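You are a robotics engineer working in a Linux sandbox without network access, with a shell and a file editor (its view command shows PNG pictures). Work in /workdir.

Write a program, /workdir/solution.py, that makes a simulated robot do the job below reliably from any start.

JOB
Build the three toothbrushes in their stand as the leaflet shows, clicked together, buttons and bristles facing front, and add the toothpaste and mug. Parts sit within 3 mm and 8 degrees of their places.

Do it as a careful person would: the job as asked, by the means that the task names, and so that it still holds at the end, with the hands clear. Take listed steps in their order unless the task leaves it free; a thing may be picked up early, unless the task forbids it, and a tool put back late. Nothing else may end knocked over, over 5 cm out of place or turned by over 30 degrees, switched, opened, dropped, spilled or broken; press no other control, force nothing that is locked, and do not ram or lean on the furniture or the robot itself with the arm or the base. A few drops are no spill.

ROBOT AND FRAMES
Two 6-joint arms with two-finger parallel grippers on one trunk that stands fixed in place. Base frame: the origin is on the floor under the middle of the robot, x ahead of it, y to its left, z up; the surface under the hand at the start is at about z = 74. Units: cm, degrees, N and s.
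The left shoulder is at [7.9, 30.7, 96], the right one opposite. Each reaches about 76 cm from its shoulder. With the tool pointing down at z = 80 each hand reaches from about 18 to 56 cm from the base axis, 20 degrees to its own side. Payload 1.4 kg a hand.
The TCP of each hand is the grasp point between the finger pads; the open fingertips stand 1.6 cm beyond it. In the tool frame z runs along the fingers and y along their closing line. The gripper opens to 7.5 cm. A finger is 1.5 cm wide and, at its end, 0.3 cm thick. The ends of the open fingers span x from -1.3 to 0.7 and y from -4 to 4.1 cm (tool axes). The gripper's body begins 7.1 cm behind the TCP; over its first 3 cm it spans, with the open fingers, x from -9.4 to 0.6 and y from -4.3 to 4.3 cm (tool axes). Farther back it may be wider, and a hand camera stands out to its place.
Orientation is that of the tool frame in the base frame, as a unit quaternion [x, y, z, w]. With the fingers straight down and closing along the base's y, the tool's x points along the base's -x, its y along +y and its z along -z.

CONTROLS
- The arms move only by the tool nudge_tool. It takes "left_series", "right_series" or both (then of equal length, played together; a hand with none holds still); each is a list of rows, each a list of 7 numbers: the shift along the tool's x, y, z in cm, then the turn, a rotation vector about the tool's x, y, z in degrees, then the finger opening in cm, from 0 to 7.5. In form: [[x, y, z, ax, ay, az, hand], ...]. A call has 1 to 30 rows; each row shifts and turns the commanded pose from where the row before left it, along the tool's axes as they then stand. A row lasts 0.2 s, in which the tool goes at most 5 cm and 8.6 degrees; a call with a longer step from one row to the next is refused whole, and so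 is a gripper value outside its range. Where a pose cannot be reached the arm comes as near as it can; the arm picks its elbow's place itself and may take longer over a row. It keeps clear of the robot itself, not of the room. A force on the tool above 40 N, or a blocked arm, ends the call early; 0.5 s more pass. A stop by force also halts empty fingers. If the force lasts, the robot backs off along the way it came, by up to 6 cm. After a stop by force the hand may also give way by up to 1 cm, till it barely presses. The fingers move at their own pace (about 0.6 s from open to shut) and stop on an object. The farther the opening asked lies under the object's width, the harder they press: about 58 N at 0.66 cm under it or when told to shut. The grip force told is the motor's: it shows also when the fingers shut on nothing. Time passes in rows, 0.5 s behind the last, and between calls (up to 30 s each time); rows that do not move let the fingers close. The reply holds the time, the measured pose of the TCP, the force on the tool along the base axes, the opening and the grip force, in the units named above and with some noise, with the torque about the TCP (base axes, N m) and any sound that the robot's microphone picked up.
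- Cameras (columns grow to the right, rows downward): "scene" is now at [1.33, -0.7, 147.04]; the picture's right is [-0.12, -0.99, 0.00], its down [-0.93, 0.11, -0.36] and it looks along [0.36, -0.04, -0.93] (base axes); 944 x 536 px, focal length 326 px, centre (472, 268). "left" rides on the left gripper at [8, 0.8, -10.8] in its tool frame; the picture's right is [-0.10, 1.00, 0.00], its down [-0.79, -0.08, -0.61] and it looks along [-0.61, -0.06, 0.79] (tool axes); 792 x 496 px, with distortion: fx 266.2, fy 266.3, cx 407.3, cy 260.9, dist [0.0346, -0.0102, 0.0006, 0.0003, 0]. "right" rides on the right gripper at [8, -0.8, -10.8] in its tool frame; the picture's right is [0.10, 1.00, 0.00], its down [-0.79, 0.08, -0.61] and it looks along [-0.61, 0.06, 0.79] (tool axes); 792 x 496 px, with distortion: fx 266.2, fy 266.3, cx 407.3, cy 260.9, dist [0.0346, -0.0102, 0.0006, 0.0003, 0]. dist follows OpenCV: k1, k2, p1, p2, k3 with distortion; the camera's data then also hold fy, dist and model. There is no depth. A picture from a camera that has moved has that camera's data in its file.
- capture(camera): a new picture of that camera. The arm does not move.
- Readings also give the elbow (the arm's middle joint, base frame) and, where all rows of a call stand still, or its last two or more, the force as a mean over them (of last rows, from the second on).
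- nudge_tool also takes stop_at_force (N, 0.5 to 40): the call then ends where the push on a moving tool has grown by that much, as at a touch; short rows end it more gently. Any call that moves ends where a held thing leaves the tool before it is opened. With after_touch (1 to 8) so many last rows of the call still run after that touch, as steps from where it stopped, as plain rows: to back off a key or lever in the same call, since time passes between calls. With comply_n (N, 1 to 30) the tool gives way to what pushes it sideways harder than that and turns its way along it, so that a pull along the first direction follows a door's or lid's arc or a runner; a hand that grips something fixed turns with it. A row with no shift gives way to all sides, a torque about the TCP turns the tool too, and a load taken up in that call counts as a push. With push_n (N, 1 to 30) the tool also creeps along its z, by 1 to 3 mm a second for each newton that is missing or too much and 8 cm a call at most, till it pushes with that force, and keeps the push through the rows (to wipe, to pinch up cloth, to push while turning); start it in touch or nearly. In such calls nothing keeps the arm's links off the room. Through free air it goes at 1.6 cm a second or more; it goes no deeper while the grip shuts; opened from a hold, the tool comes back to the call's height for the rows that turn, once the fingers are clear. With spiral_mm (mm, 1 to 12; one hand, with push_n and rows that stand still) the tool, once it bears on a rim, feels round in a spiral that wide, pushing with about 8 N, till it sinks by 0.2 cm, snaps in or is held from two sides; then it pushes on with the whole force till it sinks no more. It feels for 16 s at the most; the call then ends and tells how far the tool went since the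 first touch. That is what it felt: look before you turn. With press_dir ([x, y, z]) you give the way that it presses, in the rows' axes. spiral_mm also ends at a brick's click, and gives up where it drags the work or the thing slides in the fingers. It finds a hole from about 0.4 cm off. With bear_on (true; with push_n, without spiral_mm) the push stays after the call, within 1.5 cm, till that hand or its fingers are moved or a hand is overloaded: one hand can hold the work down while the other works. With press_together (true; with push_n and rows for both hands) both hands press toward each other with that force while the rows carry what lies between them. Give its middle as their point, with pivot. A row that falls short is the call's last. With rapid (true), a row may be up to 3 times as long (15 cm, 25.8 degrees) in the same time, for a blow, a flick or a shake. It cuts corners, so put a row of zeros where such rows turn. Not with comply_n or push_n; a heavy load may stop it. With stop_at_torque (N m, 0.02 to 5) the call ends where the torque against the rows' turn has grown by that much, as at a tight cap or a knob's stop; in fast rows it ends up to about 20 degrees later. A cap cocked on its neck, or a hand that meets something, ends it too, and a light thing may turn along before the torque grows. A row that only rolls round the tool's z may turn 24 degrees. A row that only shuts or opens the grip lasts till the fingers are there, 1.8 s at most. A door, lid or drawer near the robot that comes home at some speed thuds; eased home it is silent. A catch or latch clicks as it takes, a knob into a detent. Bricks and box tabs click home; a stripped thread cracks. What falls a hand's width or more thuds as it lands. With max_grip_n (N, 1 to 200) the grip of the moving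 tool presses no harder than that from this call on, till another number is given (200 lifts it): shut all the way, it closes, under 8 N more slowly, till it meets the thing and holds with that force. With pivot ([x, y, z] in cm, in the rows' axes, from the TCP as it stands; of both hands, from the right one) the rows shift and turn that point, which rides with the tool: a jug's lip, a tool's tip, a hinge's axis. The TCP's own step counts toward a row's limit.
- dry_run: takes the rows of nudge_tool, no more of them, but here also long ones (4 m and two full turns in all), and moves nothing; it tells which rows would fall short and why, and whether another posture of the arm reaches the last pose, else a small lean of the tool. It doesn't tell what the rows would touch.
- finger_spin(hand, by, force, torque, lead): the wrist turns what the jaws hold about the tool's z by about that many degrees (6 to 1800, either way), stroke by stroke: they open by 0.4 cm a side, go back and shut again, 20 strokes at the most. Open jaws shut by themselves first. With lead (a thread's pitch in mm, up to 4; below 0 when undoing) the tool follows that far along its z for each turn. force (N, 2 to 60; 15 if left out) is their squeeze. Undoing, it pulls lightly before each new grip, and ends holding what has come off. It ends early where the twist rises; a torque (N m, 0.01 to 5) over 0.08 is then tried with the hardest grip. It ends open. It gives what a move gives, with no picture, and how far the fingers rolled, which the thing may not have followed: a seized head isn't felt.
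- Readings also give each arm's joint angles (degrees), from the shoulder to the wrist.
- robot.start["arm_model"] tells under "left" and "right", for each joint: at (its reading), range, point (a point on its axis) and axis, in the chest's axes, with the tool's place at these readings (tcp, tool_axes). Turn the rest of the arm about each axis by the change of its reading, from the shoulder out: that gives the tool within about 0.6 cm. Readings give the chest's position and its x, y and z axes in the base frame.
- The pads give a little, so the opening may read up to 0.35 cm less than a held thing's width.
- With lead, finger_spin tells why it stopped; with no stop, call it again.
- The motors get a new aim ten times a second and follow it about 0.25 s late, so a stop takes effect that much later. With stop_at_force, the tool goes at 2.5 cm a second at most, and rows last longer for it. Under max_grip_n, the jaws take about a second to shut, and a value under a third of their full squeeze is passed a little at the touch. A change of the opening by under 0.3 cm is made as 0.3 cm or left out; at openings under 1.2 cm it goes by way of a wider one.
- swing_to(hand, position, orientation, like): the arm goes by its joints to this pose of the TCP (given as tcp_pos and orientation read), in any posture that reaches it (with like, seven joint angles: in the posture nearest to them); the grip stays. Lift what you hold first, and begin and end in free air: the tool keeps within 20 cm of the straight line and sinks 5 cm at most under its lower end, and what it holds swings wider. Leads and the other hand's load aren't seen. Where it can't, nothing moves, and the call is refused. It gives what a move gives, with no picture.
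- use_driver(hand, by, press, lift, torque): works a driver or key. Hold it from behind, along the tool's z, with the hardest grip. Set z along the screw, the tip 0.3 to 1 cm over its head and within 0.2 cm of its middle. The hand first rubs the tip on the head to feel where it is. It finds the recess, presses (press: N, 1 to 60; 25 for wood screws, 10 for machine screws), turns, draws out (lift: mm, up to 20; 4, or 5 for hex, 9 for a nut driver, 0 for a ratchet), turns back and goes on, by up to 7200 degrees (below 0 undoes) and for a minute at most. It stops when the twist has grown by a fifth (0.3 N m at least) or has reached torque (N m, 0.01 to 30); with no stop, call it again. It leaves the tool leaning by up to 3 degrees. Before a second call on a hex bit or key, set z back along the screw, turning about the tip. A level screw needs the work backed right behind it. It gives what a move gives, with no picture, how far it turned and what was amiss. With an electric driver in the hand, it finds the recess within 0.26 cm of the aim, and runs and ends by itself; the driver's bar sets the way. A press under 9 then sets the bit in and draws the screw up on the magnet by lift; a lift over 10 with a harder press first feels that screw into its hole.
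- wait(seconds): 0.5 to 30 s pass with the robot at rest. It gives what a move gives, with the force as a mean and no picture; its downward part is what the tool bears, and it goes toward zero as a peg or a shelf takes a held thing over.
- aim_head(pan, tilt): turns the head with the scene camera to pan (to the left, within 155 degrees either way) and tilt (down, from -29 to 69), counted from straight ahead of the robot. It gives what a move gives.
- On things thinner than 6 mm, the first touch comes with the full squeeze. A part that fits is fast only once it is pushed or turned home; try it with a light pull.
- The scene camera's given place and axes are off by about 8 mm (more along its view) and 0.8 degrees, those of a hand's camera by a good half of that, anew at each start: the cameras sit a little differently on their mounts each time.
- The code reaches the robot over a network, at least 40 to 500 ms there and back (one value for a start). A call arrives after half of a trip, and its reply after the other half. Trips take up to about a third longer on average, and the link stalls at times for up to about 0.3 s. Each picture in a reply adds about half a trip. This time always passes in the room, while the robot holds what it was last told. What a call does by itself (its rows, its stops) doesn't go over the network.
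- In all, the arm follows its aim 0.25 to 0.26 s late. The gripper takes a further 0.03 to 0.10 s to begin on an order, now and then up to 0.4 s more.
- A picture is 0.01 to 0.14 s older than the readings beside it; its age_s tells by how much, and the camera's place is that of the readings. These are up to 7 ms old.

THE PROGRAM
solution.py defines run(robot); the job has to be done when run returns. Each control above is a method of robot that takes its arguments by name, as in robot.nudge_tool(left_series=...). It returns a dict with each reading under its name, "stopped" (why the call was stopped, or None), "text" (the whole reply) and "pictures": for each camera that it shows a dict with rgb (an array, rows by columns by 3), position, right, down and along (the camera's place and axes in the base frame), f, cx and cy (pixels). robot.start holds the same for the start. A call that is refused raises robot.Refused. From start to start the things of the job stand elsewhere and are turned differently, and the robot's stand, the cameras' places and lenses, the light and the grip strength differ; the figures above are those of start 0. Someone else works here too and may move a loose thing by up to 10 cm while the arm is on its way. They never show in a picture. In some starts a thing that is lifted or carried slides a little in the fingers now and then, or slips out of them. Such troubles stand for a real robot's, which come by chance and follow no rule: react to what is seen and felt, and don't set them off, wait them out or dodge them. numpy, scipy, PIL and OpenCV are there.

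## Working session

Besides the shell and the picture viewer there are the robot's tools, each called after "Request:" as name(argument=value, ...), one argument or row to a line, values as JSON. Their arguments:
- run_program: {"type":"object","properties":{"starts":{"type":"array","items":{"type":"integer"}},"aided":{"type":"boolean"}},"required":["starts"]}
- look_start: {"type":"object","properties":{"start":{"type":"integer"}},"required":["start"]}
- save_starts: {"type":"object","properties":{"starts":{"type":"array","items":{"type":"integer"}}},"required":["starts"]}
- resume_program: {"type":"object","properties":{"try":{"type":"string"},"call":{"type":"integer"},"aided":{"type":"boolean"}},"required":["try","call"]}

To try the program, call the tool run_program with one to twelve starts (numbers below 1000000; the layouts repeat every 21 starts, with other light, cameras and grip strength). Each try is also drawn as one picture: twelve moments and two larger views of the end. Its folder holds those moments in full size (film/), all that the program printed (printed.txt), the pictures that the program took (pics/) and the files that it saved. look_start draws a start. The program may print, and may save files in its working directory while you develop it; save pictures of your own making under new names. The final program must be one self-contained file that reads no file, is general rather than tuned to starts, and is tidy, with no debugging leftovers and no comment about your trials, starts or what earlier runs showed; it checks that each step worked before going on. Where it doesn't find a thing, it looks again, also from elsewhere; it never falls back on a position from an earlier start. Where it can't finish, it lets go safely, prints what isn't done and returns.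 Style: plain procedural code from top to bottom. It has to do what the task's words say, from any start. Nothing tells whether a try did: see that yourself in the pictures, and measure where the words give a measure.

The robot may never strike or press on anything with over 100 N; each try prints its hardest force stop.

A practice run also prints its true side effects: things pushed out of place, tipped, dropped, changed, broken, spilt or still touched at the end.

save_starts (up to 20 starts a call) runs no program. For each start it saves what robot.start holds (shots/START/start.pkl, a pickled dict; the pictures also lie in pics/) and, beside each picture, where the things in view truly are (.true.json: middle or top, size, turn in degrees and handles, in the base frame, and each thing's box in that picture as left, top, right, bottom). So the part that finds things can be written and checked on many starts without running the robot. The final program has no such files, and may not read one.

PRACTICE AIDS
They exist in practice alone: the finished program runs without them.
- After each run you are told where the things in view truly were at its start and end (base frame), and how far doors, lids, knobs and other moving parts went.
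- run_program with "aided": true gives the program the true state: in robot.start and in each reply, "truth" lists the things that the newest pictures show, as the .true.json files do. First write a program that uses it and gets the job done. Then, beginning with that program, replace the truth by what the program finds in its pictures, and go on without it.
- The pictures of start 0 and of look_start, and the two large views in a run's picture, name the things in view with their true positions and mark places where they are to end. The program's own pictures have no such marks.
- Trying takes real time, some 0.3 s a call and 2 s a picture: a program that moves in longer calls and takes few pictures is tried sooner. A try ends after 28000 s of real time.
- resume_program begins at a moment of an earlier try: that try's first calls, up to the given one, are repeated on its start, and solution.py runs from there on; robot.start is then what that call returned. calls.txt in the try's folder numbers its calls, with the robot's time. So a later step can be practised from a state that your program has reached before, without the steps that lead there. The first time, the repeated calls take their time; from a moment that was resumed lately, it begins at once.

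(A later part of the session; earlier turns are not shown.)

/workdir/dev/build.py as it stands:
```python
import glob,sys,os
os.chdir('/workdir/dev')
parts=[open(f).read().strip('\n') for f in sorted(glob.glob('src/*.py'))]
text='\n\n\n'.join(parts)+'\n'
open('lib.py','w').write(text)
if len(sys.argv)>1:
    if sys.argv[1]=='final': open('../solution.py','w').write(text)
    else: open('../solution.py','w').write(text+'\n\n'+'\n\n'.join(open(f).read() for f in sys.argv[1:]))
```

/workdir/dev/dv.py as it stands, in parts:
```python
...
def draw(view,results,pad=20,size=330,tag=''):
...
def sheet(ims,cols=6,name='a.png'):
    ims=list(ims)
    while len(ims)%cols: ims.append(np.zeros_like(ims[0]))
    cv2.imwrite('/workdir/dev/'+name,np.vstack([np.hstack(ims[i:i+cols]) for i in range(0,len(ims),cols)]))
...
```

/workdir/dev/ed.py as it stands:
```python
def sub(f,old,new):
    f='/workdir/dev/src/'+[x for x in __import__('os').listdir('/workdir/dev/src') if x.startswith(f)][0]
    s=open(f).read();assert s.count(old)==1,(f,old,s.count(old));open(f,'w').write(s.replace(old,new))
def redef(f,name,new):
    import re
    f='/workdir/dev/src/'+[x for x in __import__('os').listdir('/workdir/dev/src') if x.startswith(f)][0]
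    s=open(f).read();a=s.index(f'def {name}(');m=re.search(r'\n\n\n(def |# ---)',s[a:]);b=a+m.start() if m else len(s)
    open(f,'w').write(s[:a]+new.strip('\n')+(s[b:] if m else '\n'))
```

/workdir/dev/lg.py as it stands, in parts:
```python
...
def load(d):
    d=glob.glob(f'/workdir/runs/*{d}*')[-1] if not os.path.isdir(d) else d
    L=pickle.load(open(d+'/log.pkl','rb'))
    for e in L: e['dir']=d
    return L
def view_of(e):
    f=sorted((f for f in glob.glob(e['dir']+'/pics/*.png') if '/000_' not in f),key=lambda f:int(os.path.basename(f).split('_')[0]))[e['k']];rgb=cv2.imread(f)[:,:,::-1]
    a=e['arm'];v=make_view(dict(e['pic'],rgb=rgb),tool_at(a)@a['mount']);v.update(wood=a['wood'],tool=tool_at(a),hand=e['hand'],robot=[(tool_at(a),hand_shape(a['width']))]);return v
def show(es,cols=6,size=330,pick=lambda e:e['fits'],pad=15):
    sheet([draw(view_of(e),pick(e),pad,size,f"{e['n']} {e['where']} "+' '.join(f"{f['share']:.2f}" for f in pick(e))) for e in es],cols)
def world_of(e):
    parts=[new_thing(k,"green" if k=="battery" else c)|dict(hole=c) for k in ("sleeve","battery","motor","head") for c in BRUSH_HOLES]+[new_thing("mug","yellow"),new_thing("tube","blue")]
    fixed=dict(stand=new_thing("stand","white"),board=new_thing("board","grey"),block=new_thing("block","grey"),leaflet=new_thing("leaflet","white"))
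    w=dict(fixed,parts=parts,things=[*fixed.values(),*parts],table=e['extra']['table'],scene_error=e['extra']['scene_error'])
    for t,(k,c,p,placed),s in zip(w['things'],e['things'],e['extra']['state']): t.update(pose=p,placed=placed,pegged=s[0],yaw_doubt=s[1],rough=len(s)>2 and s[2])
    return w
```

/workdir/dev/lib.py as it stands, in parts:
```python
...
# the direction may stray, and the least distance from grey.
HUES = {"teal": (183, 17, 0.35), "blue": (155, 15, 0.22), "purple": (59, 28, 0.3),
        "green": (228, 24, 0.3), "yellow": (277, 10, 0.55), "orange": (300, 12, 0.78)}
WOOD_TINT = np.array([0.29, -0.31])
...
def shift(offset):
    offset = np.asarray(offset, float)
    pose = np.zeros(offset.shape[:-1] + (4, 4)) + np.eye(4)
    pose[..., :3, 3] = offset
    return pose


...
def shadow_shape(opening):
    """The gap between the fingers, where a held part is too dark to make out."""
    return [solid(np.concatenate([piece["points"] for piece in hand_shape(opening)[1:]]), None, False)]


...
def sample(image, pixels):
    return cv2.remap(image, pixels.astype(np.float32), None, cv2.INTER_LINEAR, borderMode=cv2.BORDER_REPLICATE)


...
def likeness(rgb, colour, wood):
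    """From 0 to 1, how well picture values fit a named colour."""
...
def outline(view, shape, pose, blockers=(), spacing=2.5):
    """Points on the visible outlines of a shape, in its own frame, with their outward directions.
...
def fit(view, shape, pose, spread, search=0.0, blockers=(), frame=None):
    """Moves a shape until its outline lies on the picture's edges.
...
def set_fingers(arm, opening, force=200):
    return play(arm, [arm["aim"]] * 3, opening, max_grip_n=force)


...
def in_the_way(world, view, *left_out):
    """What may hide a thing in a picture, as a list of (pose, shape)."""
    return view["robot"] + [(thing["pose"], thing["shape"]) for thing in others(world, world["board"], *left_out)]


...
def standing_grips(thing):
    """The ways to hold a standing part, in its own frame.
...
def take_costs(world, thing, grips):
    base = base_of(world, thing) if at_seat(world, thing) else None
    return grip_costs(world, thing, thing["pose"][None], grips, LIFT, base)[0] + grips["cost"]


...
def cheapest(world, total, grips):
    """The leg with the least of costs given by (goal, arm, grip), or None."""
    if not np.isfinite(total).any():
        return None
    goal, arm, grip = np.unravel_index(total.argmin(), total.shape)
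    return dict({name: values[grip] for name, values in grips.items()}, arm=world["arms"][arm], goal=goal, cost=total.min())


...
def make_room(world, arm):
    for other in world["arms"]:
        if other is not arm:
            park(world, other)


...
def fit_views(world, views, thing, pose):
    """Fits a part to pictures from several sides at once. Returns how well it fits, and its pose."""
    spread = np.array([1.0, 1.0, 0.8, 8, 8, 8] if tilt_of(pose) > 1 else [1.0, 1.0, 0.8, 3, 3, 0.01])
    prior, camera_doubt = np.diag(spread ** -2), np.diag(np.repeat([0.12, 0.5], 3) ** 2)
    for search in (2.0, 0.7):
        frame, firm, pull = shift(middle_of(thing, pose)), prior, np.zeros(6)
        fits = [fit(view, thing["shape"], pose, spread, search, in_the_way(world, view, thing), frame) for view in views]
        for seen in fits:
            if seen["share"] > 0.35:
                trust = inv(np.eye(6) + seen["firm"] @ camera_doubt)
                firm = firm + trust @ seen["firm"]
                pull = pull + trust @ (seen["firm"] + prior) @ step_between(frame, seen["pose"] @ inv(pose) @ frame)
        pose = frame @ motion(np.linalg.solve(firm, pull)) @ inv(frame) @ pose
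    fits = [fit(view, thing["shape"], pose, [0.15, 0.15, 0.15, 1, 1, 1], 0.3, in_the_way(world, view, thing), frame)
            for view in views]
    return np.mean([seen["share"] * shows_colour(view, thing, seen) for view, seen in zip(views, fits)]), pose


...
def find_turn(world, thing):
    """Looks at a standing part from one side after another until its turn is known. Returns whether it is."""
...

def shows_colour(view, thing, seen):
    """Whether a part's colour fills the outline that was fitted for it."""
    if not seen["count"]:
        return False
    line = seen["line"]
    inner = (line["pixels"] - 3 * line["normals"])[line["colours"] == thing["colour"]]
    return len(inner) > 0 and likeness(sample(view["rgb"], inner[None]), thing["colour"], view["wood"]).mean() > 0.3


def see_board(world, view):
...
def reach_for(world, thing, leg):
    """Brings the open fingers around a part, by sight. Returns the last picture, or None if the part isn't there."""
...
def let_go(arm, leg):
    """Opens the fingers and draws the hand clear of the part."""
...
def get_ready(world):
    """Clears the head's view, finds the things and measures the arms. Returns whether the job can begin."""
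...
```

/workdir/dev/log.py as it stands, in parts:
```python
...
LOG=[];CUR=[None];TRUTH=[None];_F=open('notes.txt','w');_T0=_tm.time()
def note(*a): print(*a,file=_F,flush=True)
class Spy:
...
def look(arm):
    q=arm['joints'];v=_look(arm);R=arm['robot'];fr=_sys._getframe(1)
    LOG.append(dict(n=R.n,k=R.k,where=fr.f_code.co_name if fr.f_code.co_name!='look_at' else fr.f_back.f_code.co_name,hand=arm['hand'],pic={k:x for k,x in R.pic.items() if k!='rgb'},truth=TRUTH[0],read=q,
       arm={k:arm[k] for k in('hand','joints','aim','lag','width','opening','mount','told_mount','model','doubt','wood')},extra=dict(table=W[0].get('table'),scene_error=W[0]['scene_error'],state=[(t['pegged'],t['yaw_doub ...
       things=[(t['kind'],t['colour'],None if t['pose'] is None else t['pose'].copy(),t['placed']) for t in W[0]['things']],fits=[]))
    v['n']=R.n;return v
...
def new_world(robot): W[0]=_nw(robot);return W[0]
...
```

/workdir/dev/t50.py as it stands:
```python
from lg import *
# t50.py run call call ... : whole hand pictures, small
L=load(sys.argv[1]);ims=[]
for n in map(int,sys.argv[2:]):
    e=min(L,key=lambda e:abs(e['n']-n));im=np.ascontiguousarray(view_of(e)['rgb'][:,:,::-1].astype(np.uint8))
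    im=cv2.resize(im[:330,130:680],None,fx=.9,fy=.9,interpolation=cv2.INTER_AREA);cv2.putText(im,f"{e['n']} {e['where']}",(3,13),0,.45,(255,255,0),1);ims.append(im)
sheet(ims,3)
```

Request:
run_program(
  starts=[68,71],
  aided=true,
)

```text
start 68: the program ran to its end; ended at 179 s after 82 calls; force stops 0; side effects: none; picture: runs/024_start68/film.png
truly, at the start (base frame, cm): toothbrush stand middle [49.5, 0.7, 75.4], turned -88.0 degrees; battery sleeve middle [60.0, -1.1, 76.4], turned -179.0 degrees; toothbrush battery middle [30.5, -10.9, 76.5], turned 177.0 degrees; battery sleeve middle [36.1, 27.2, 76.4], turned 102.0 degrees; toothbrush battery middle [41.9, 8.4, 76.5], turned 19.0 degrees; battery sleeve middle [41.5, 12.9, 76.4], turned 28.0 degrees; toothbrush battery middle [52.8, 36.1, 76.5], turned 44.0 degrees; toothpaste tube middle [70.9, 22.1, 80.3], turned -45.0 degrees; tooth mug middle [43.7, 27.0, 78.2], turned 41.0 degrees; motor unit middle [56.3, -38.4, 80.0], turned -103.0 degrees; brush head middle [47.8, -43.1, 78.5], turned -103.0 degrees; motor unit middle [54.8, -44.7, 80.0], turned -103.0 degrees; brush head middle [50.7, -30.4, 78.5], turned -103.0 degrees; motor unit middle [57.8, -32.1, 80.0], turned -103.0 degrees; brush head middle [49.3, -36.8, 78.5], turned -103.0 degrees; cell block middle [36.0, 12.0, 74.9], turned -90.0 degrees
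truly, at the end (base frame, cm): toothbrush stand middle [49.5, 0.7, 75.4], turned -88.0 degrees; battery sleeve middle [60.0, -1.1, 76.4], turned -179.0 degrees; toothbrush battery middle [30.5, -10.9, 76.5], turned 177.0 degrees; battery sleeve middle [36.1, 27.2, 76.4], turned 102.0 degrees; toothbrush battery middle [41.9, 8.4, 76.5], turned 19.0 degrees; battery sleeve middle [41.5, 12.9, 76.4], turned 28.0 degrees; toothbrush battery middle [52.8, 36.1, 76.5], turned 44.0 degrees; toothpaste tube middle [50.0, -4.7, 81.1], turned -88.0 degrees; tooth mug middle [50.0, -11.9, 79.0], turned 1.0 degrees; motor unit middle [56.3, -38.4, 80.0], turned -103.0 degrees; brush head middle [47.8, -43.1, 78.5], turned -103.0 degrees; motor unit middle [54.8, -44.7, 80.0], turned -103.0 degrees; brush head middle [50.7, -30.4, 78.5], turned -103.0 degrees; motor unit middle [57.8, -32.1, 80.0], turned -103.0 degrees; brush head middle [49.3, -36.8, 78.5], turned -103.0 degrees
Not in place: teal sleeve, purple sleeve, orange sleeve, teal battery, purple battery, orange battery, teal motor, purple motor, orange motor, teal head, purple head, orange head

start 71: the program ran to its end; ended at 247 s after 115 calls; force stops 0; side effects: none; picture: runs/024_start71/film.png
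truly, at the start (base frame, cm): toothbrush stand middle [50.8, 10.4, 75.4], turned -88.0 degrees; battery sleeve middle [61.4, 19.3, 76.4], turned 151.0 degrees; toothbrush battery middle [51.4, 49.3, 76.5], turned -96.0 degrees; battery sleeve middle [38.8, 8.6, 76.4], turned 1.0 degrees; toothbrush battery middle [68.4, 37.8, 76.5], turned 136.0 degrees; battery sleeve middle [37.1, 43.6, 76.4], turned -119.0 degrees; toothbrush battery middle [61.3, 2.2, 76.5], turned -12.0 degrees; toothpaste tube middle [52.5, 33.2, 80.3], turned -63.0 degrees; tooth mug middle [60.9, 33.7, 78.2], turned -136.0 degrees; motor unit middle [55.0, -18.4, 80.0], turned -53.0 degrees; brush head middle [53.1, -27.9, 78.5], turned -53.0 degrees; motor unit middle [58.8, -23.6, 80.0], turned -53.0 degrees; brush head middle [45.3, -17.5, 78.5], turned -53.0 degrees; motor unit middle [51.1, -13.2, 80.0], turned -53.0 degrees; brush head middle [49.2, -22.7, 78.5], turned -53.0 degrees; cell block middle [41.0, 22.0, 74.9], turned -90.0 degrees
truly, at the end (base frame, cm): toothbrush stand middle [50.8, 10.4, 75.4], turned -88.0 degrees; battery sleeve middle [61.4, 19.3, 76.4], turned 151.0 degrees; toothbrush battery middle [51.4, 49.3, 76.5], turned -96.0 degrees; battery sleeve middle [38.8, 8.6, 76.4], turned 1.0 degrees; toothbrush battery middle [68.4, 37.8, 76.5], turned 136.0 degrees; battery sleeve middle [37.1, 43.6, 76.4], turned -119.0 degrees; toothbrush battery middle [61.3, 2.2, 76.5], turned -12.0 degrees; toothpaste tube middle [52.5, 33.2, 80.3], turned -63.0 degrees; tooth mug middle [51.3, -2.2, 79.0], turned 152.0 degrees; motor unit middle [55.0, -18.4, 80.0], turned -53.0 degrees; brush head middle [53.1, -27.9, 78.5], turned -53.0 degrees; motor unit middle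 [58.8, -23.6, 80.0], turned -53.0 degrees; brush head middle [45.3, -17.5, 78.5], turned -53.0 degrees; motor unit middle [51.1, -13.2, 80.0], turned -53.0 degrees; brush head middle [49.2, -22.7, 78.5], turned -53.0 degrees
Not in place: teal sleeve, purple sleeve, orange sleeve, teal battery, purple battery, orange battery, teal motor, purple motor, orange motor, teal head, purple head, orange head, tube
```

```bash
cd /workdir/dev; cat ../runs/024_start68/notes.txt | cut -c1-220; echo; cat ../runs/024_start71/notes.txt | cut -c1-220 | grep -v FINAL
```

```text
calibrated left True 7 18
calibrated right True 7 33
== mug.y left head -2 pitch 37 cost 0.7   call 35
  see 37 True 0.81 0.82 [-0.25  0.06  0.05  0.  ] |true [ 0.13 -0.15 -0.1 ] z74.0 t0
  see 39 True 0.90 0.90 [ 0.01  0.01 -0.01  0.  ] |true [ 0.12 -0.16 -0.09] z74.0 t0
  load 42 w 5.47 1.00 foot [-0.02 -0.01 -0.  ] rot [-0.06 -0.03  0.  ] |true [ 0.12 -0.02 -0.08] z76.4 t1
  load 45 w 5.47 0.98 foot [ 0.   -0.    0.01] rot [-0.05 -0.11  0.  ] |true [-0.06 -0.03 -0.18] z78.4 t0
  seat 0.93 base [ 0.15 -0.12] foot [-0.27 -0.35  1.7 ]
  load 47 w 5.47 0.99 foot [-0.01 -0.    0.  ] rot [-0.01 -0.04  0.  ] |true [-0.1   0.02 -0.21] z77.3 t0
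  seat 1.00 base [ 0.19 -0.11] foot [ 0.04 -0.03  0.58]
  SINK 49 1.5 aim [ 0.11  0.04 -0.14] from [ 0.11 -0.01  1.03] end [-0.13  0.09 -0.7 ] 
  SINK 50 0.5 aim [ 0.03  0.05 -1.94] from [-0.13  0.09 -0.7 ] end [ 0.04  0.01 -1.85] 
  see 53 True 0.81 0.82 [ 0.13 -0.06  0.23 -0.  ] |true [-0.11 -0.02 -0.28] z74.8 t0
  home 53
  END True placed True
  turn 56 tube.b doubt 2.0 |true [ 0.06  0.1  -0.  ] z74.0 t0 y-1
  TURN 56 tube.b doubt 2.0 |true [ 0.06  0.1  -0.  ] z74.0 t0 y-1
== tube.b left head -44 pitch 54 cost 3.8   call 57
  see 59 True 0.89 0.48 [0.32 0.01 0.01 0.82] |true [-0.24  0.1  -0.01] z74.0 t0 y-2
  see 61 True 0.82 0.67 [ 0.25 -0.12 -0.05 -0.43] |true [-0.44  0.21  0.04] z74.0 t0 y-1
  see 63 True 0.78 0.78 [-0.06  0.01 -0.05 -0.79] |true [-0.37  0.21  0.09] z74.0 t0 y-0
  see 65 True 0.78 0.78 [ 0.08  0.04  0.03 -0.9 ] |true [-0.46  0.17  0.06] z74.0 t0 y0
  load 68 w 0.86 0.45 0.45 0.46 0.36 0.39 foot [-0.15  0.65 -0.13] rot [ 3.08  0.45 -0.23] |true [-0.5  -0.13  0.01] z76.5 t2 y1
  load 71 w 0.86 0.39 0.41 0.40 0.32 0.37 foot [ 0.03 -0.03 -0.02] rot [-0.85 -0.14  0.23] |true [-0.36  0.25  0.13] z78.5 t2 y1
  seat 1.00 base [ 0.09 -0.18] foot [-0.49 -0.36  1.63]
  load 73 w 0.86 0.44 0.42 0.44 0.33 0.37 foot [-0.04  0.03  0.03] rot [ 0.04  0.11 -0.14] |true [-0.39  0.23  0.07] z77.7 t1 y0
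  seat 1.00 base [ 0.1  -0.19] foot [ 0.06 -0.    0.78]
  SINK 75 1.5 aim [ 0.1   0.07 -0.25] from [0.11 0.18 0.87] end [-0.02  0.05 -0.53] 
  SINK 76 0.5 aim [ 0.07  0.07 -2.05] from [-0.02  0.05 -0.53] end [ 0.02  0.18 -2.08] 
  see 79 True 0.70 0.74 [ 0.05 -0.16 -0.15  3.7 ] |true [-0.09  0.14  0.15] z74.8 t0 y-4
  home 79
  END True placed True
real 157 cpu 13
FINAL sleeve.t False |true [-7.93 -1.31 -0.8 ] z74.0 t0
FINAL sleeve.p False |true [-8.15  4.99 -0.8 ] z74.0 t0
FINAL sleeve.o False |true [10.13 -2.71 -0.8 ] z74.0 t0
FINAL battery.t False |true [-7.53 -5.81 -1.15] z74.0 t0
FINAL battery.p False |true [-7.75  0.49 -1.15] z74.0 t0
FINAL battery.o False |true [-7.97  6.79 -1.15] z74.0 t0
FINAL motor.t False |true [  8.37 -46.31  -4.  ] z74.8 t0 y-15
FINAL motor.p False |true [  8.15 -40.01  -4.  ] z74.8 t0 y-15
FINAL motor.o False |true [  7.93 -33.71  -4.  ] z74.8 t0 y-15
FINAL head.t False |true [  1.27 -44.61 -12.5 ] z74.8 t0 y-15
FINAL head.p False |true [  1.05 -38.31 -12.5 ] z74.8 t0 y-15
FINAL head.o False |true [  0.83 -32.01 -12.5 ] z74.8 t0 y-15
FINAL mug.y True |true [ 0.06 -0.11 -0.05] z74.8 t0
FINAL tube.b True |true [-0.09 -0.02  0.  ] z74.8 t0 y0

calibrated left True 7 18
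calibrated right True 7 33
  SEARCH battery.t
  RELOCATE 36 battery.t False None 
  RELOCATE 38 battery.t False None 
  RELOCATE 40 battery.t True [68.54 36.67 76.45] tilt 0 to 0 |true [-0.43  0.21  0.05] z74.0 t0
  INSPECT 45 battery.t True [68.98 36.68 76.45] tilt 0 to 0 |true [-17.87  11.71   0.05] z74.0 t0
  INSPECT 51 mug.y True [60.79 32.78 78.25] tilt 0 to 0 |true [-0.21 -0.13 -0.05] z74.0 t0
== mug.y left head 30 pitch 30 cost 0.5   call 52
  see 55 True 0.73 0.73 [ 0.04 -0.03  0.15  0.  ] |true [-0.28 -0.11 -0.2 ] z74.0 t0
  see 57 True 0.86 0.86 [ 0.   -0.03  0.04 -0.  ] |true [-0.26 -0.08 -0.24] z74.0 t0
  load 60 w 5.5 0.99 foot [-0.01 -0.01  0.01] rot [-0.02 -0.05  0.  ] |true [-0.24 -0.05 -0.24] z75.8 t1
  load 63 w 5.5 0.98 foot [ 0. -0. -0.] rot [ 0.01  0.02 -0.  ] |true [ 0.03  0.01 -0.18] z78.1 t1
  seat 0.99 base [ 0.12 -0.08] foot [-0.21 -0.52  1.43]
  load 65 w 5.5 0.98 foot [ 0. -0.  0.] rot [-0.02 -0.01 -0.  ] |true [ 0.12 -0.02 -0.25] z77.6 t0
  seat 0.98 base [ 0.08 -0.1 ] foot [-0.02  0.09  0.88]
  SINK 67 1.5 aim [ 0.04 -0.   -0.19] from [0.04 0.03 0.93] end [-0.09  0.03 -0.66] 
  SINK 68 0.5 aim [-0.    0.01 -1.99] from [-0.09  0.03 -0.66] end [ 0.04 -0.05 -1.8 ] 
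  see 71 True 0.83 0.82 [-0.02 -0.09  0.18  0.  ] |true [ 0.06  0.01 -0.23] z74.8 t0
  home 71
  END True placed True
  turn 74 tube.b doubt 1.7 |true [-0.12  0.07 -0.  ] z74.0 t0 y0
  TURN 74 tube.b doubt 1.7 |true [-0.12  0.07 -0.  ] z74.0 t0 y0
== tube.b left head -62 pitch 30 cost 1.1   call 75
  see 77 True 0.85 0.86 [ 0.04  0.13  0.01 -0.55] |true [-0.16 -0.03 -0.01] z74.0 t0 y1
  see 79 False 0.81 0.81 [0. 0. 0. 0.] |true [-0.16 -0.03 -0.01] z74.0 t0 y1
  TAKE FAILED width 3.06
  END False placed False
  STALL tube.b 1
== tube.b left head 27 pitch 20 cost 2.1   call 82
  see 84 True 0.96 0.96 [ 0.05  0.12 -0.08  0.62] |true [-0.22 -0.16  0.08] z74.0 t0 y0
  see 86 True 0.98 0.98 [ 0.06  0.03 -0.05  0.11] |true [-0.31 -0.19  0.13] z74.0 t0 y0
  TAKE FAILED width 6.34
  END False placed False
  STALL tube.b 2
  INSPECT 94 tube.b True [52.67 32.28 80.3 ] tilt 0 to 0 |true [-0.39 -0.27  0.  ] z74.0 t0 y-2
  turn 97 tube.b doubt 1.7 |true [-0.39 -0.27  0.  ] z74.0 t0 y0
  TURN 97 tube.b doubt 1.7 |true [-0.39 -0.27  0.  ] z74.0 t0 y0
== tube.b left head -62 pitch 20 cost 3.8   call 98
  see 100 True 0.85 0.82 [-0.15 -0.31 -0.05 -0.85] |true [-0.2   0.04  0.05] z74.0 t0 y1
  see 102 False 0.86 0.86 [ 0.  0.  0. -0.] |true [-0.2   0.04  0.05] z74.0 t0 y1
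  TAKE FAILED width 3.12
  END False placed False
  STALL tube.b 3
== tube.b left head 27 pitch 37 cost 4.4   call 105
  see 107 True 0.90 0.88 [ 0.02  0.24 -0.01  0.59] |true [-0.34 -0.21  0.06] z74.0 t0 y0
  see 109 True 0.86 0.86 [-0.04 -0.02  0.08  1.43] |true [-0.36 -0.21 -0.01] z74.0 t0 y-1
  TAKE FAILED width 6.27
  END False placed False
  STALL tube.b 4
real 200 cpu 21
```

```bash
cd /workdir/dev; python3 t50.py 024_start71 77 79 86 102 109 94; sed -n '85,90p' ../runs/024_start71/calls.txt | cut -c1-400; python3 - <<'E'
from lg import *
L=load('024_start71')
for e in L:
    if e['n'] in (77,79,84,86,102):
        v=view_of(e);f=e['fits'][-1];w=world_of(e);t=w['things'][17]
        line=outline(v,t['shape'],f['pose'],in_the_way(w,v,t))
        inner=(line["pixels"]-3*line["normals"])[line["colours"]=='blue']
        rgb=sample(v['rgb'],inner[None])[0]
        level=np.log((rgb+4)/v['wood']);red=level[:,0]-level[:,1]+WOOD_TINT[0];blue=level[:,2]-level[:,1]+WOOD_TINT[1]
        print(e['n'],likeness(rgb,'blue',v['wood']).mean(),np.percentile(np.degrees(np.arctan2(blue,red))%360,[10,50,90]),np.percentile(np.hypot(red,blue),[10,50,90]),np.percentile(level[:,1],[10,50,90]),np.median(rgb,0),v['wood'])
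E
```

```text
85 192.8 s nudge_tool
86 193.0 s capture
87 195.2 s nudge_tool
88 196.6 s nudge_tool
89 198.5 s nudge_tool
90 198.7 s capture
77 0.379993470840852 [164.63 174.19 187.87] [0.13 0.22 0.38] [-0.07  0.08  0.68] [ 96.47 106.97 104.31] [137.56 101.97  73.91]
79 0.28061586520309817 [165.47 179.29 299.49] [0.09 0.19 0.37] [-0.13  0.1   0.61] [100.25 108.99  98.75] [137.56 101.97  73.91]
84 0.8665206867334027 [164.03 166.82 167.89] [0.38 0.45 0.48] [0.33 0.59 0.67] [113.88 180.   198.56] [137.56 101.97  73.91]
86 0.8795819259585578 [164.38 166.67 167.84] [0.41 0.45 0.48] [0.23 0.47 0.61] [101.48 158.75 174.66] [137.56 101.97  73.91]
102 0.24489653658847307 [165.5  179.18 300.  ] [0.1  0.19 0.36] [-0.29 -0.09  0.53] [78.45 89.36 90.26] [137.56 101.97  73.91]
```

View /workdir/dev/a.png

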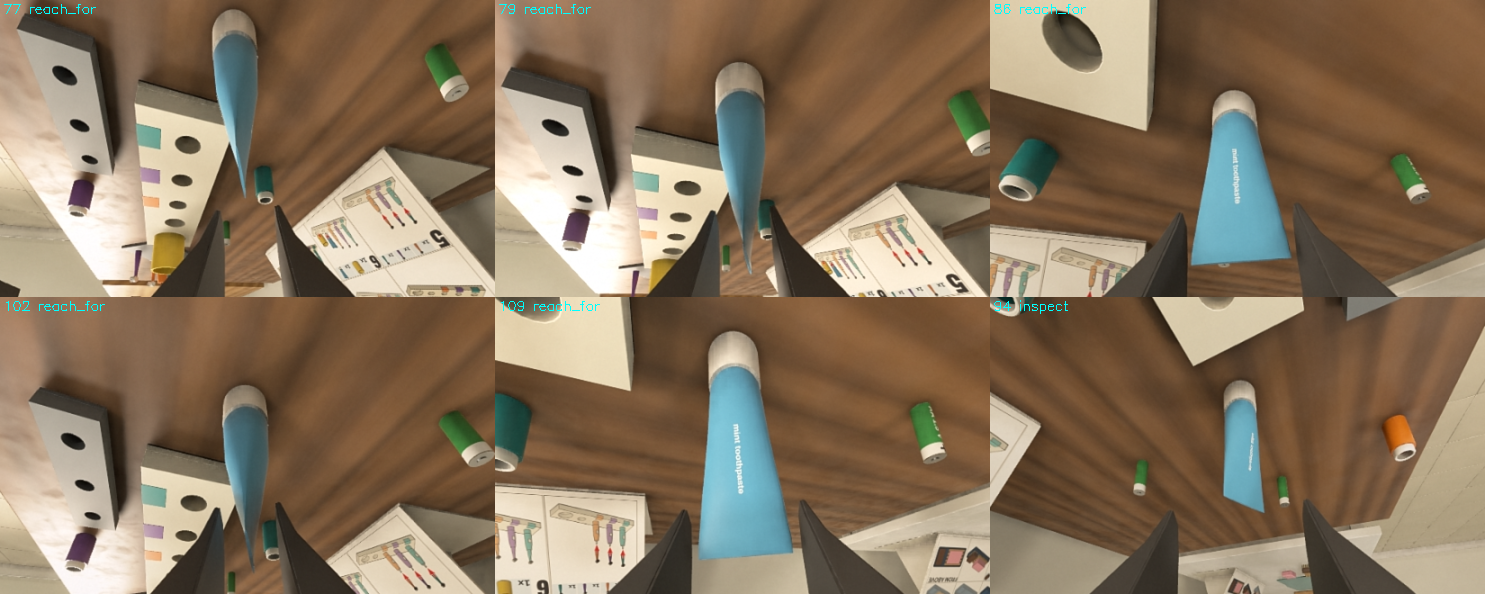

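```bash
cd /workdir/dev; python3 - <<'E'
from lg import *
L=load('024_start68')
es=[e for e in L if e['n'] in (59,61,63,65,68,71,73,79)]
show(es,4,400,pick=lambda e:e['fits'][:1])
E
```

```text
(no output)
```

View /workdir/dev/a.png

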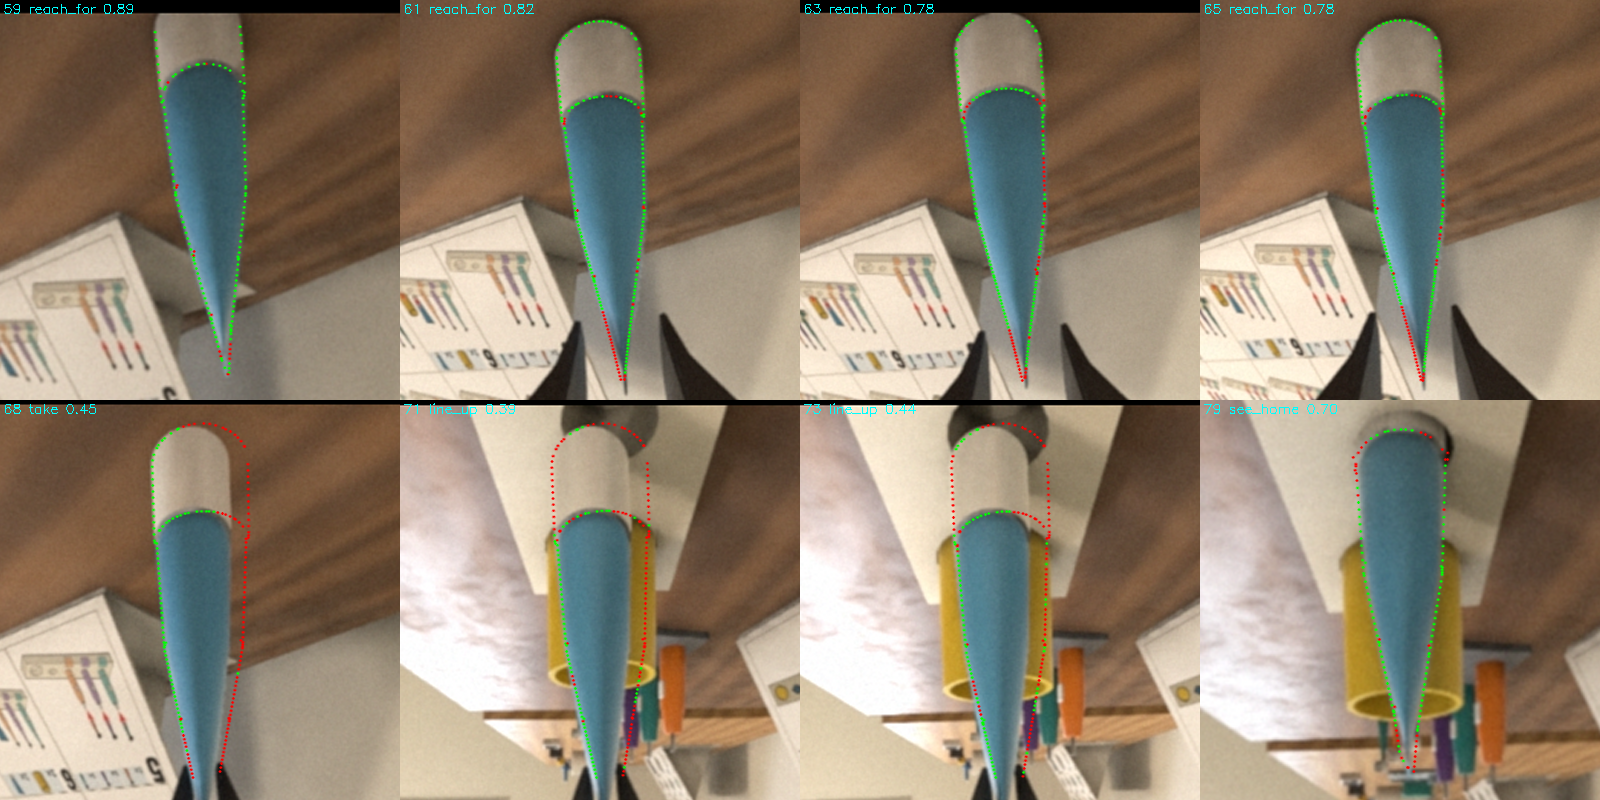

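```bash
cd /workdir/dev; python3 - <<'E'
from ed import *
redef('75','shows_colour','''
def shows_colour(view, thing, seen):
    """Whether a part's colour fills the outline that was fitted for it."""
    pixels = seen["line"]["pixels"][seen["line"]["colours"] == thing["colour"]] if seen["count"] else []
    if len(pixels) == 0:
        return False
    inner = np.linspace(pixels, pixels.mean(0), 6)[1:-1]
    return likeness(sample(view["rgb"], inner), thing["colour"], view["wood"]).mean() > 0.3
''')
sub('00','"blue": (155, 15, 0.22)','"blue": (157, 16, 0.22)')
E
cat > x9.py <<'E'
def run(robot):
    robot=Spy(robot)
    try:
        world=new_world(robot);get_ready(world);t=world['parts'][-1];find_turn(world,t)
        for edges in (0,1):
            g=standing_grips(t);c=take_costs(world,t,g)+100*((g['width']>3)!=edges);leg=cheapest(world,c[None],g);arm=leg['arm']
            make_room(world,arm);v=reach_for(world,t,leg);arm['load']=(t,inv(v['tool'])@t['pose'])
            for f in (5,8,12,16,22,30,40,200):
                r=set_fingers(arm,0,f);look(arm);note('F',edges,f,robot.n,arm['width'],r[arm['hand']+'_grip_force'])
            let_go(arm,leg)
    except Exception: note(_tb.format_exc())
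    _pk.dump(LOG,open('log.pkl','wb'))
E
python3 build.py log.py hooks.py x9.py
```

```text
(no output)
```

Request:
run_program(
  starts=[71,63],
  aided=true,
)

```text
start 71: the program ran to its end; ended at 144 s after 80 calls; force stops 0; side effects: none; picture: runs/025_start71/film.png
truly, at the start (base frame, cm): toothbrush stand middle [50.8, 10.4, 75.4], turned -88.0 degrees; battery sleeve middle [61.4, 19.3, 76.4], turned 151.0 degrees; toothbrush battery middle [51.4, 49.3, 76.5], turned -96.0 degrees; battery sleeve middle [38.8, 8.6, 76.4], turned 1.0 degrees; toothbrush battery middle [68.4, 37.8, 76.5], turned 136.0 degrees; battery sleeve middle [37.1, 43.6, 76.4], turned -119.0 degrees; toothbrush battery middle [61.3, 2.2, 76.5], turned -12.0 degrees; toothpaste tube middle [52.5, 33.2, 80.3], turned -63.0 degrees; tooth mug middle [60.9, 33.7, 78.2], turned -136.0 degrees; motor unit middle [55.0, -18.4, 80.0], turned -53.0 degrees; brush head middle [53.1, -27.9, 78.5], turned -53.0 degrees; motor unit middle [58.8, -23.6, 80.0], turned -53.0 degrees; brush head middle [45.3, -17.5, 78.5], turned -53.0 degrees; motor unit middle [51.1, -13.2, 80.0], turned -53.0 degrees; brush head middle [49.2, -22.7, 78.5], turned -53.0 degrees; cell block middle [41.0, 22.0, 74.9], turned -90.0 degrees
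truly, at the end (base frame, cm): toothbrush stand middle [50.8, 10.4, 75.4], turned -88.0 degrees; battery sleeve middle [61.4, 19.3, 76.4], turned 151.0 degrees; toothbrush battery middle [51.4, 49.3, 76.5], turned -96.0 degrees; battery sleeve middle [38.8, 8.6, 76.4], turned 1.0 degrees; battery sleeve middle [37.1, 43.6, 76.4], turned -119.0 degrees; toothbrush battery middle [61.3, 2.2, 76.5], turned -12.0 degrees; toothpaste tube middle [52.5, 33.2, 80.3], turned -63.0 degrees; tooth mug middle [60.9, 33.7, 78.2], turned -136.0 degrees; motor unit middle [55.0, -18.4, 80.0], turned -53.0 degrees; brush head middle [53.1, -27.9, 78.5], turned -53.0 degrees; motor unit middle [58.8, -23.6, 80.0], turned -53.0 degrees; brush head middle [45.3, -17.5, 78.5], turned -53.0 degrees; motor unit middle [51.1, -13.2, 80.0], turned -53.0 degrees; brush head middle [49.2, -22.7, 78.5], turned -53.0 degrees; cell block middle [41.0, 22.0, 74.9], turned -90.0 degrees; leaflet middle [85.2, 8.3, 87.3], turned -85.0 degrees

start 63: the program ran to its end; ended at 130 s after 80 calls; force stops 0; side effects: tooth paste broken; picture: runs/025_start63/film.png
truly, at the start (base frame, cm): toothbrush stand middle [44.7, -14.9, 75.4], turned -151.0 degrees; battery sleeve middle [54.1, 36.6, 76.4], turned 113.0 degrees; toothbrush battery middle [58.0, 9.4, 76.5], turned 178.0 degrees; battery sleeve middle [47.0, 29.5, 76.4], turned 59.0 degrees; toothbrush battery middle [61.4, 14.2, 76.5], turned -67.0 degrees; battery sleeve middle [46.4, 5.1, 76.4], turned -149.0 degrees; toothbrush battery middle [43.2, 10.4, 76.5], turned 29.0 degrees; toothpaste tube middle [45.3, 41.0, 80.3], turned 30.0 degrees; tooth mug middle [54.7, 3.1, 78.2], turned -157.0 degrees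; motor unit middle [49.9, -43.6, 80.0], turned -101.0 degrees; brush head middle [41.6, -48.7, 78.5], turned -101.0 degrees; motor unit middle [48.7, -50.0, 80.0], turned -101.0 degrees; brush head middle [44.1, -35.9, 78.5], turned -101.0 degrees; motor unit middle [51.1, -37.2, 80.0], turned -101.0 degrees; brush head middle [42.9, -42.3, 78.5], turned -101.0 degrees; peg board middle [46.5, -43.0, 75.3], turned -101.0 degrees
truly, at the end (base frame, cm): toothbrush stand middle [44.7, -14.9, 75.4], turned -151.0 degrees; battery sleeve middle [54.1, 36.6, 76.4], turned 113.0 degrees; toothbrush battery middle [58.0, 9.4, 76.5], turned 178.0 degrees; battery sleeve middle [47.0, 29.5, 76.4], turned 59.0 degrees; toothbrush battery middle [61.4, 14.2, 76.5], turned -67.0 degrees; battery sleeve middle [46.4, 5.1, 76.4], turned -149.0 degrees; toothbrush battery middle [43.2, 10.4, 76.5], turned 29.0 degrees; toothpaste tube middle [45.3, 41.1, 80.3], turned 31.0 degrees; tooth mug middle [54.7, 3.1, 78.2], turned -157.0 degrees; motor unit middle [49.9, -43.6, 80.0], turned -101.0 degrees; brush head middle [41.6, -48.7, 78.5], turned -101.0 degrees; motor unit middle [48.7, -50.0, 80.0], turned -101.0 degrees; brush head middle [44.1, -35.9, 78.5], turned -101.0 degrees; motor unit middle [51.1, -37.2, 80.0], turned -101.0 degrees; brush head middle [42.9, -42.3, 78.5], turned -101.0 degrees; cell block middle [31.0, 7.0, 74.9], turned -90.0 degrees
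```

```bash
cd /workdir/dev; cat ../runs/025_start71/notes.txt ../runs/025_start63/notes.txt | cut -c1-150
```

```text
calibrated left True 7 18
calibrated right True 7 33
  turn 36 tube.b doubt 1.8 |true [-0.14  0.08 -0.  ] z74.0 t0 y-0
  TURN 36 tube.b doubt 1.8 |true [-0.14  0.08 -0.  ] z74.0 t0 y-0
  see 38 True 0.87 0.87 [-0.02  0.04 -0.02 -0.49] |true [-0.1   0.04  0.02] z74.0 t0 y0
  see 40 True 0.86 0.86 [-0.02  0.07  0.02 -0.85] |true [-0.1  -0.01 -0.  ] z74.0 t0 y1
F 0 5 42 1.36 3.2
F 0 8 44 1.23 11.9
F 0 12 46 1.23 12.1
F 0 16 48 1.23 11.8
F 0 22 50 1.19 20.6
F 0 30 52 1.14 27.2
F 0 40 54 1.12 34.5
F 0 200 56 1.03 58.7
  see 60 True 0.98 0.98 [ 0.2   0.21 -0.16  0.72] |true [-0.28 -0.21  0.16] z74.0 t0 y1
  see 62 True 0.98 0.98 [ 0.03 -0.04 -0.02  0.25] |true [-0.32 -0.18  0.17] z74.0 t0 y0
F 1 5 64 4.22 9.0
F 1 8 66 4.22 8.9
F 1 12 68 4.22 8.6
F 1 16 70 4.14 11.8
F 1 22 72 4.05 17.4
F 1 30 74 3.94 28.2
F 1 40 76 3.89 33.3
F 1 200 78 3.63 55.5
calibrated left True 7 18
calibrated right True 7 33
  turn 36 tube.b doubt 1.6 |true [0.19 0.11 0.  ] z74.0 t0 y-0
  TURN 36 tube.b doubt 1.6 |true [0.19 0.11 0.  ] z74.0 t0 y-0
  see 38 True 0.86 0.86 [-0.35  0.3   0.02 -0.29] |true [ 0.53 -0.2  -0.02] z74.0 t0 y-0
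  see 40 True 0.90 0.90 [-0.06  0.04  0.02 -1.63] |true [ 0.59 -0.25 -0.04] z74.0 t0 y2
F 0 5 42 1.39 3.8
F 0 8 44 1.27 9.4
F 0 12 46 1.27 9.6
F 0 16 48 1.23 15.2
F 0 22 50 1.2 20.7
F 0 30 52 1.16 27.0
F 0 40 54 1.14 33.6
F 0 200 56 0.97 58.4
  see 60 True 0.92 0.92 [ 0.16 -0.18 -0.13  2.15] |true [ 0.45 -0.    0.09] z74.0 t0 y0
  see 62 True 0.97 0.97 [-0.01 -0.06  0.01  0.86] |true [0.47 0.06 0.07] z74.0 t0 y-0
F 1 5 64 4.43 4.0
F 1 8 66 4.2 10.1
F 1 12 68 4.2 9.9
F 1 16 70 4.12 13.5
F 1 22 72 4.05 18.3
F 1 30 74 3.95 27.5
F 1 40 76 3.93 33.0
F 1 200 78 3.51 51.2
```

```bash
cd /workdir/dev; python3 build.py; cat > t53.py <<'E'
from lg import *
ims=[]
for d in ('025_start71','025_start63'):
    L=load(d)
    for e in L:
        if not e['load']: continue
        v=view_of(e);w=world_of(e);t=w['things'][17];held=e['load'][2]
        axis=0 if e['arm']['width']>3 else 1
        bl=[*in_the_way(w,v,t),(v['tool'],shadow_shape(e['arm']['width']))];res=[]
        for s in np.arange(1,0.72,-0.02):
            S=np.eye(4);S[axis,axis]=s;P=v['tool']@held
            r=fit(v,t['shape'],P@S,[.2,.2,.06,1,1,1],0.6,bl,P@shift([0,0,6]));res.append((r['share']-0.1*abs(r['blur']),s,r))
        b=max(res,key=lambda x:x[0])
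        print(d[-2:],e['n'],e['arm']['width'],'best',round(b[1],2),round(b[2]['share'],2),round(b[2]['blur'],2),np.array([x[2]['share'] for x in res]))
        if e['n'] in (48,56,70,78): ims.append(draw(v,[b[2]],10,400,f"{e['n']} {b[1]:.2f}"))
sheet(ims,4)
E
python3 t53.py
```

```text
71 42 1.36 best 0.96 0.92 0.09 [0.9  0.92 0.92 0.92 0.85 0.81 0.76 0.72 0.7  0.57 0.5  0.47 0.47 0.46 0.46]
71 44 1.23 best 0.92 0.92 -0.14 [0.83 0.87 0.89 0.91 0.92 0.92 0.92 0.9  0.82 0.74 0.66 0.57 0.48 0.49 0.46]
71 46 1.23 best 0.92 0.92 -0.15 [0.77 0.87 0.89 0.91 0.92 0.92 0.92 0.9  0.82 0.71 0.65 0.56 0.49 0.49 0.46]
71 48 1.23 best 0.9 0.92 0.19 [0.81 0.87 0.89 0.91 0.91 0.92 0.91 0.91 0.83 0.72 0.66 0.59 0.49 0.48 0.46]
71 50 1.19 best 0.88 0.91 0.13 [0.57 0.72 0.85 0.88 0.9  0.91 0.91 0.89 0.89 0.81 0.68 0.67 0.59 0.47 0.47]
71 52 1.14 best 0.88 0.92 -0.16 [0.51 0.58 0.76 0.84 0.89 0.91 0.92 0.9  0.9  0.89 0.83 0.72 0.67 0.56 0.45]
71 54 1.12 best 0.86 0.89 0.02 [0.53 0.57 0.69 0.83 0.88 0.88 0.9  0.89 0.91 0.93 0.91 0.8  0.72 0.61 0.47]
71 56 1.03 best 0.8 0.89 -0.07 [0.46 0.48 0.47 0.53 0.53 0.59 0.8  0.86 0.9  0.9  0.89 0.9  0.92 0.9  0.78]
71 64 4.22 best 0.92 0.95 0.11 [0.85 0.89 0.95 0.97 0.95 0.97 0.93 0.82 0.78 0.65 0.56 0.49 0.49 0.46 0.46]
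71 66 4.22 best 0.92 0.97 0.17 [0.87 0.87 0.94 0.97 0.97 0.97 0.93 0.83 0.77 0.66 0.55 0.49 0.47 0.47 0.46]
71 68 4.22 best 0.92 0.95 0.11 [0.85 0.89 0.95 0.97 0.95 0.96 0.92 0.84 0.77 0.65 0.56 0.49 0.48 0.47 0.45]
71 70 4.14 best 0.92 0.96 -0.21 [0.86 0.86 0.9  0.97 0.96 0.96 0.95 0.94 0.81 0.75 0.57 0.51 0.51 0.48 0.47]
71 72 4.05 best 0.88 0.95 0.25 [0.78 0.86 0.85 0.91 0.98 0.94 0.95 0.96 0.9  0.81 0.73 0.6  0.48 0.5  0.47]
71 74 3.94 best 0.86 0.97 0.22 [0.56 0.75 0.86 0.87 0.91 0.97 0.96 0.97 0.97 0.95 0.81 0.72 0.6  0.49 0.51]
71 76 3.89 best 0.86 0.96 0.08 [0.57 0.5  0.82 0.87 0.88 0.95 0.97 0.96 0.97 0.95 0.88 0.75 0.65 0.5  0.51]
71 78 3.63 best 0.8 0.95 0.19 [0.49 0.53 0.53 0.58 0.72 0.76 0.86 0.86 0.93 0.94 0.95 0.95 0.91 0.82 0.7 ]
63 42 1.39 best 0.98 0.96 -0.06 [0.94 0.96 0.96 0.95 0.94 0.92 0.81 0.76 0.65 0.58 0.56 0.48 0.48 0.48 0.47]
63 44 1.27 best 0.94 0.95 -0.03 [0.85 0.94 0.95 0.95 0.96 0.96 0.96 0.94 0.87 0.77 0.67 0.67 0.58 0.5  0.48]
63 46 1.27 best 0.94 0.96 -0.03 [0.86 0.93 0.95 0.96 0.95 0.95 0.95 0.95 0.86 0.78 0.67 0.66 0.6  0.51 0.48]
63 48 1.23 best 0.92 0.96 -0.01 [0.79 0.88 0.9  0.96 0.96 0.96 0.97 0.96 0.93 0.88 0.77 0.66 0.65 0.57 0.52]
63 50 1.2 best 0.9 0.95 -0.01 [0.63 0.81 0.9  0.92 0.95 0.95 0.96 0.96 0.95 0.94 0.88 0.76 0.69 0.66 0.55]
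63 52 1.16 best 0.9 0.97 -0.23 [0.56 0.71 0.79 0.88 0.94 0.97 0.95 0.95 0.96 0.97 0.9  0.85 0.73 0.67 0.6 ]
63 54 1.14 best 0.88 0.96 -0.05 [0.54 0.71 0.79 0.83 0.93 0.96 0.96 0.96 0.96 0.94 0.94 0.92 0.84 0.67 0.64]
63 56 0.97 best 0.76 0.95 -0.05 [0.44 0.45 0.46 0.46 0.49 0.42 0.48 0.61 0.73 0.86 0.91 0.93 0.95 0.96 0.96]
63 64 4.43 best 0.98 0.94 0.04 [0.92 0.94 0.95 0.9  0.86 0.81 0.72 0.6  0.56 0.57 0.56 0.54 0.52 0.48 0.49]
63 66 4.2 best 0.94 0.91 -0.01 [0.84 0.89 0.93 0.91 0.9  0.88 0.88 0.84 0.69 0.59 0.57 0.56 0.53 0.51 0.5 ]
63 68 4.2 best 0.94 0.94 -0.03 [0.83 0.88 0.94 0.94 0.91 0.89 0.88 0.83 0.69 0.6  0.56 0.57 0.56 0.51 0.53]
63 70 4.12 best 0.92 0.91 0.08 [0.8  0.84 0.88 0.91 0.91 0.88 0.89 0.85 0.79 0.67 0.55 0.57 0.57 0.55 0.53]
63 72 4.05 best 0.9 0.91 0.19 [0.82 0.83 0.86 0.92 0.92 0.91 0.88 0.88 0.86 0.77 0.72 0.58 0.56 0.54 0.54]
63 74 3.95 best 0.88 0.94 0.22 [0.59 0.77 0.83 0.87 0.91 0.92 0.94 0.91 0.88 0.84 0.73 0.63 0.55 0.53 0.52]
63 76 3.93 best 0.88 0.93 0.04 [0.58 0.81 0.81 0.85 0.9  0.9  0.93 0.91 0.91 0.89 0.78 0.71 0.57 0.55 0.54]
63 78 3.51 best 0.8 0.95 -0.16 [0.56 0.57 0.51 0.56 0.56 0.61 0.82 0.85 0.88 0.92 0.95 0.92 0.92 0.89 0.83]
```

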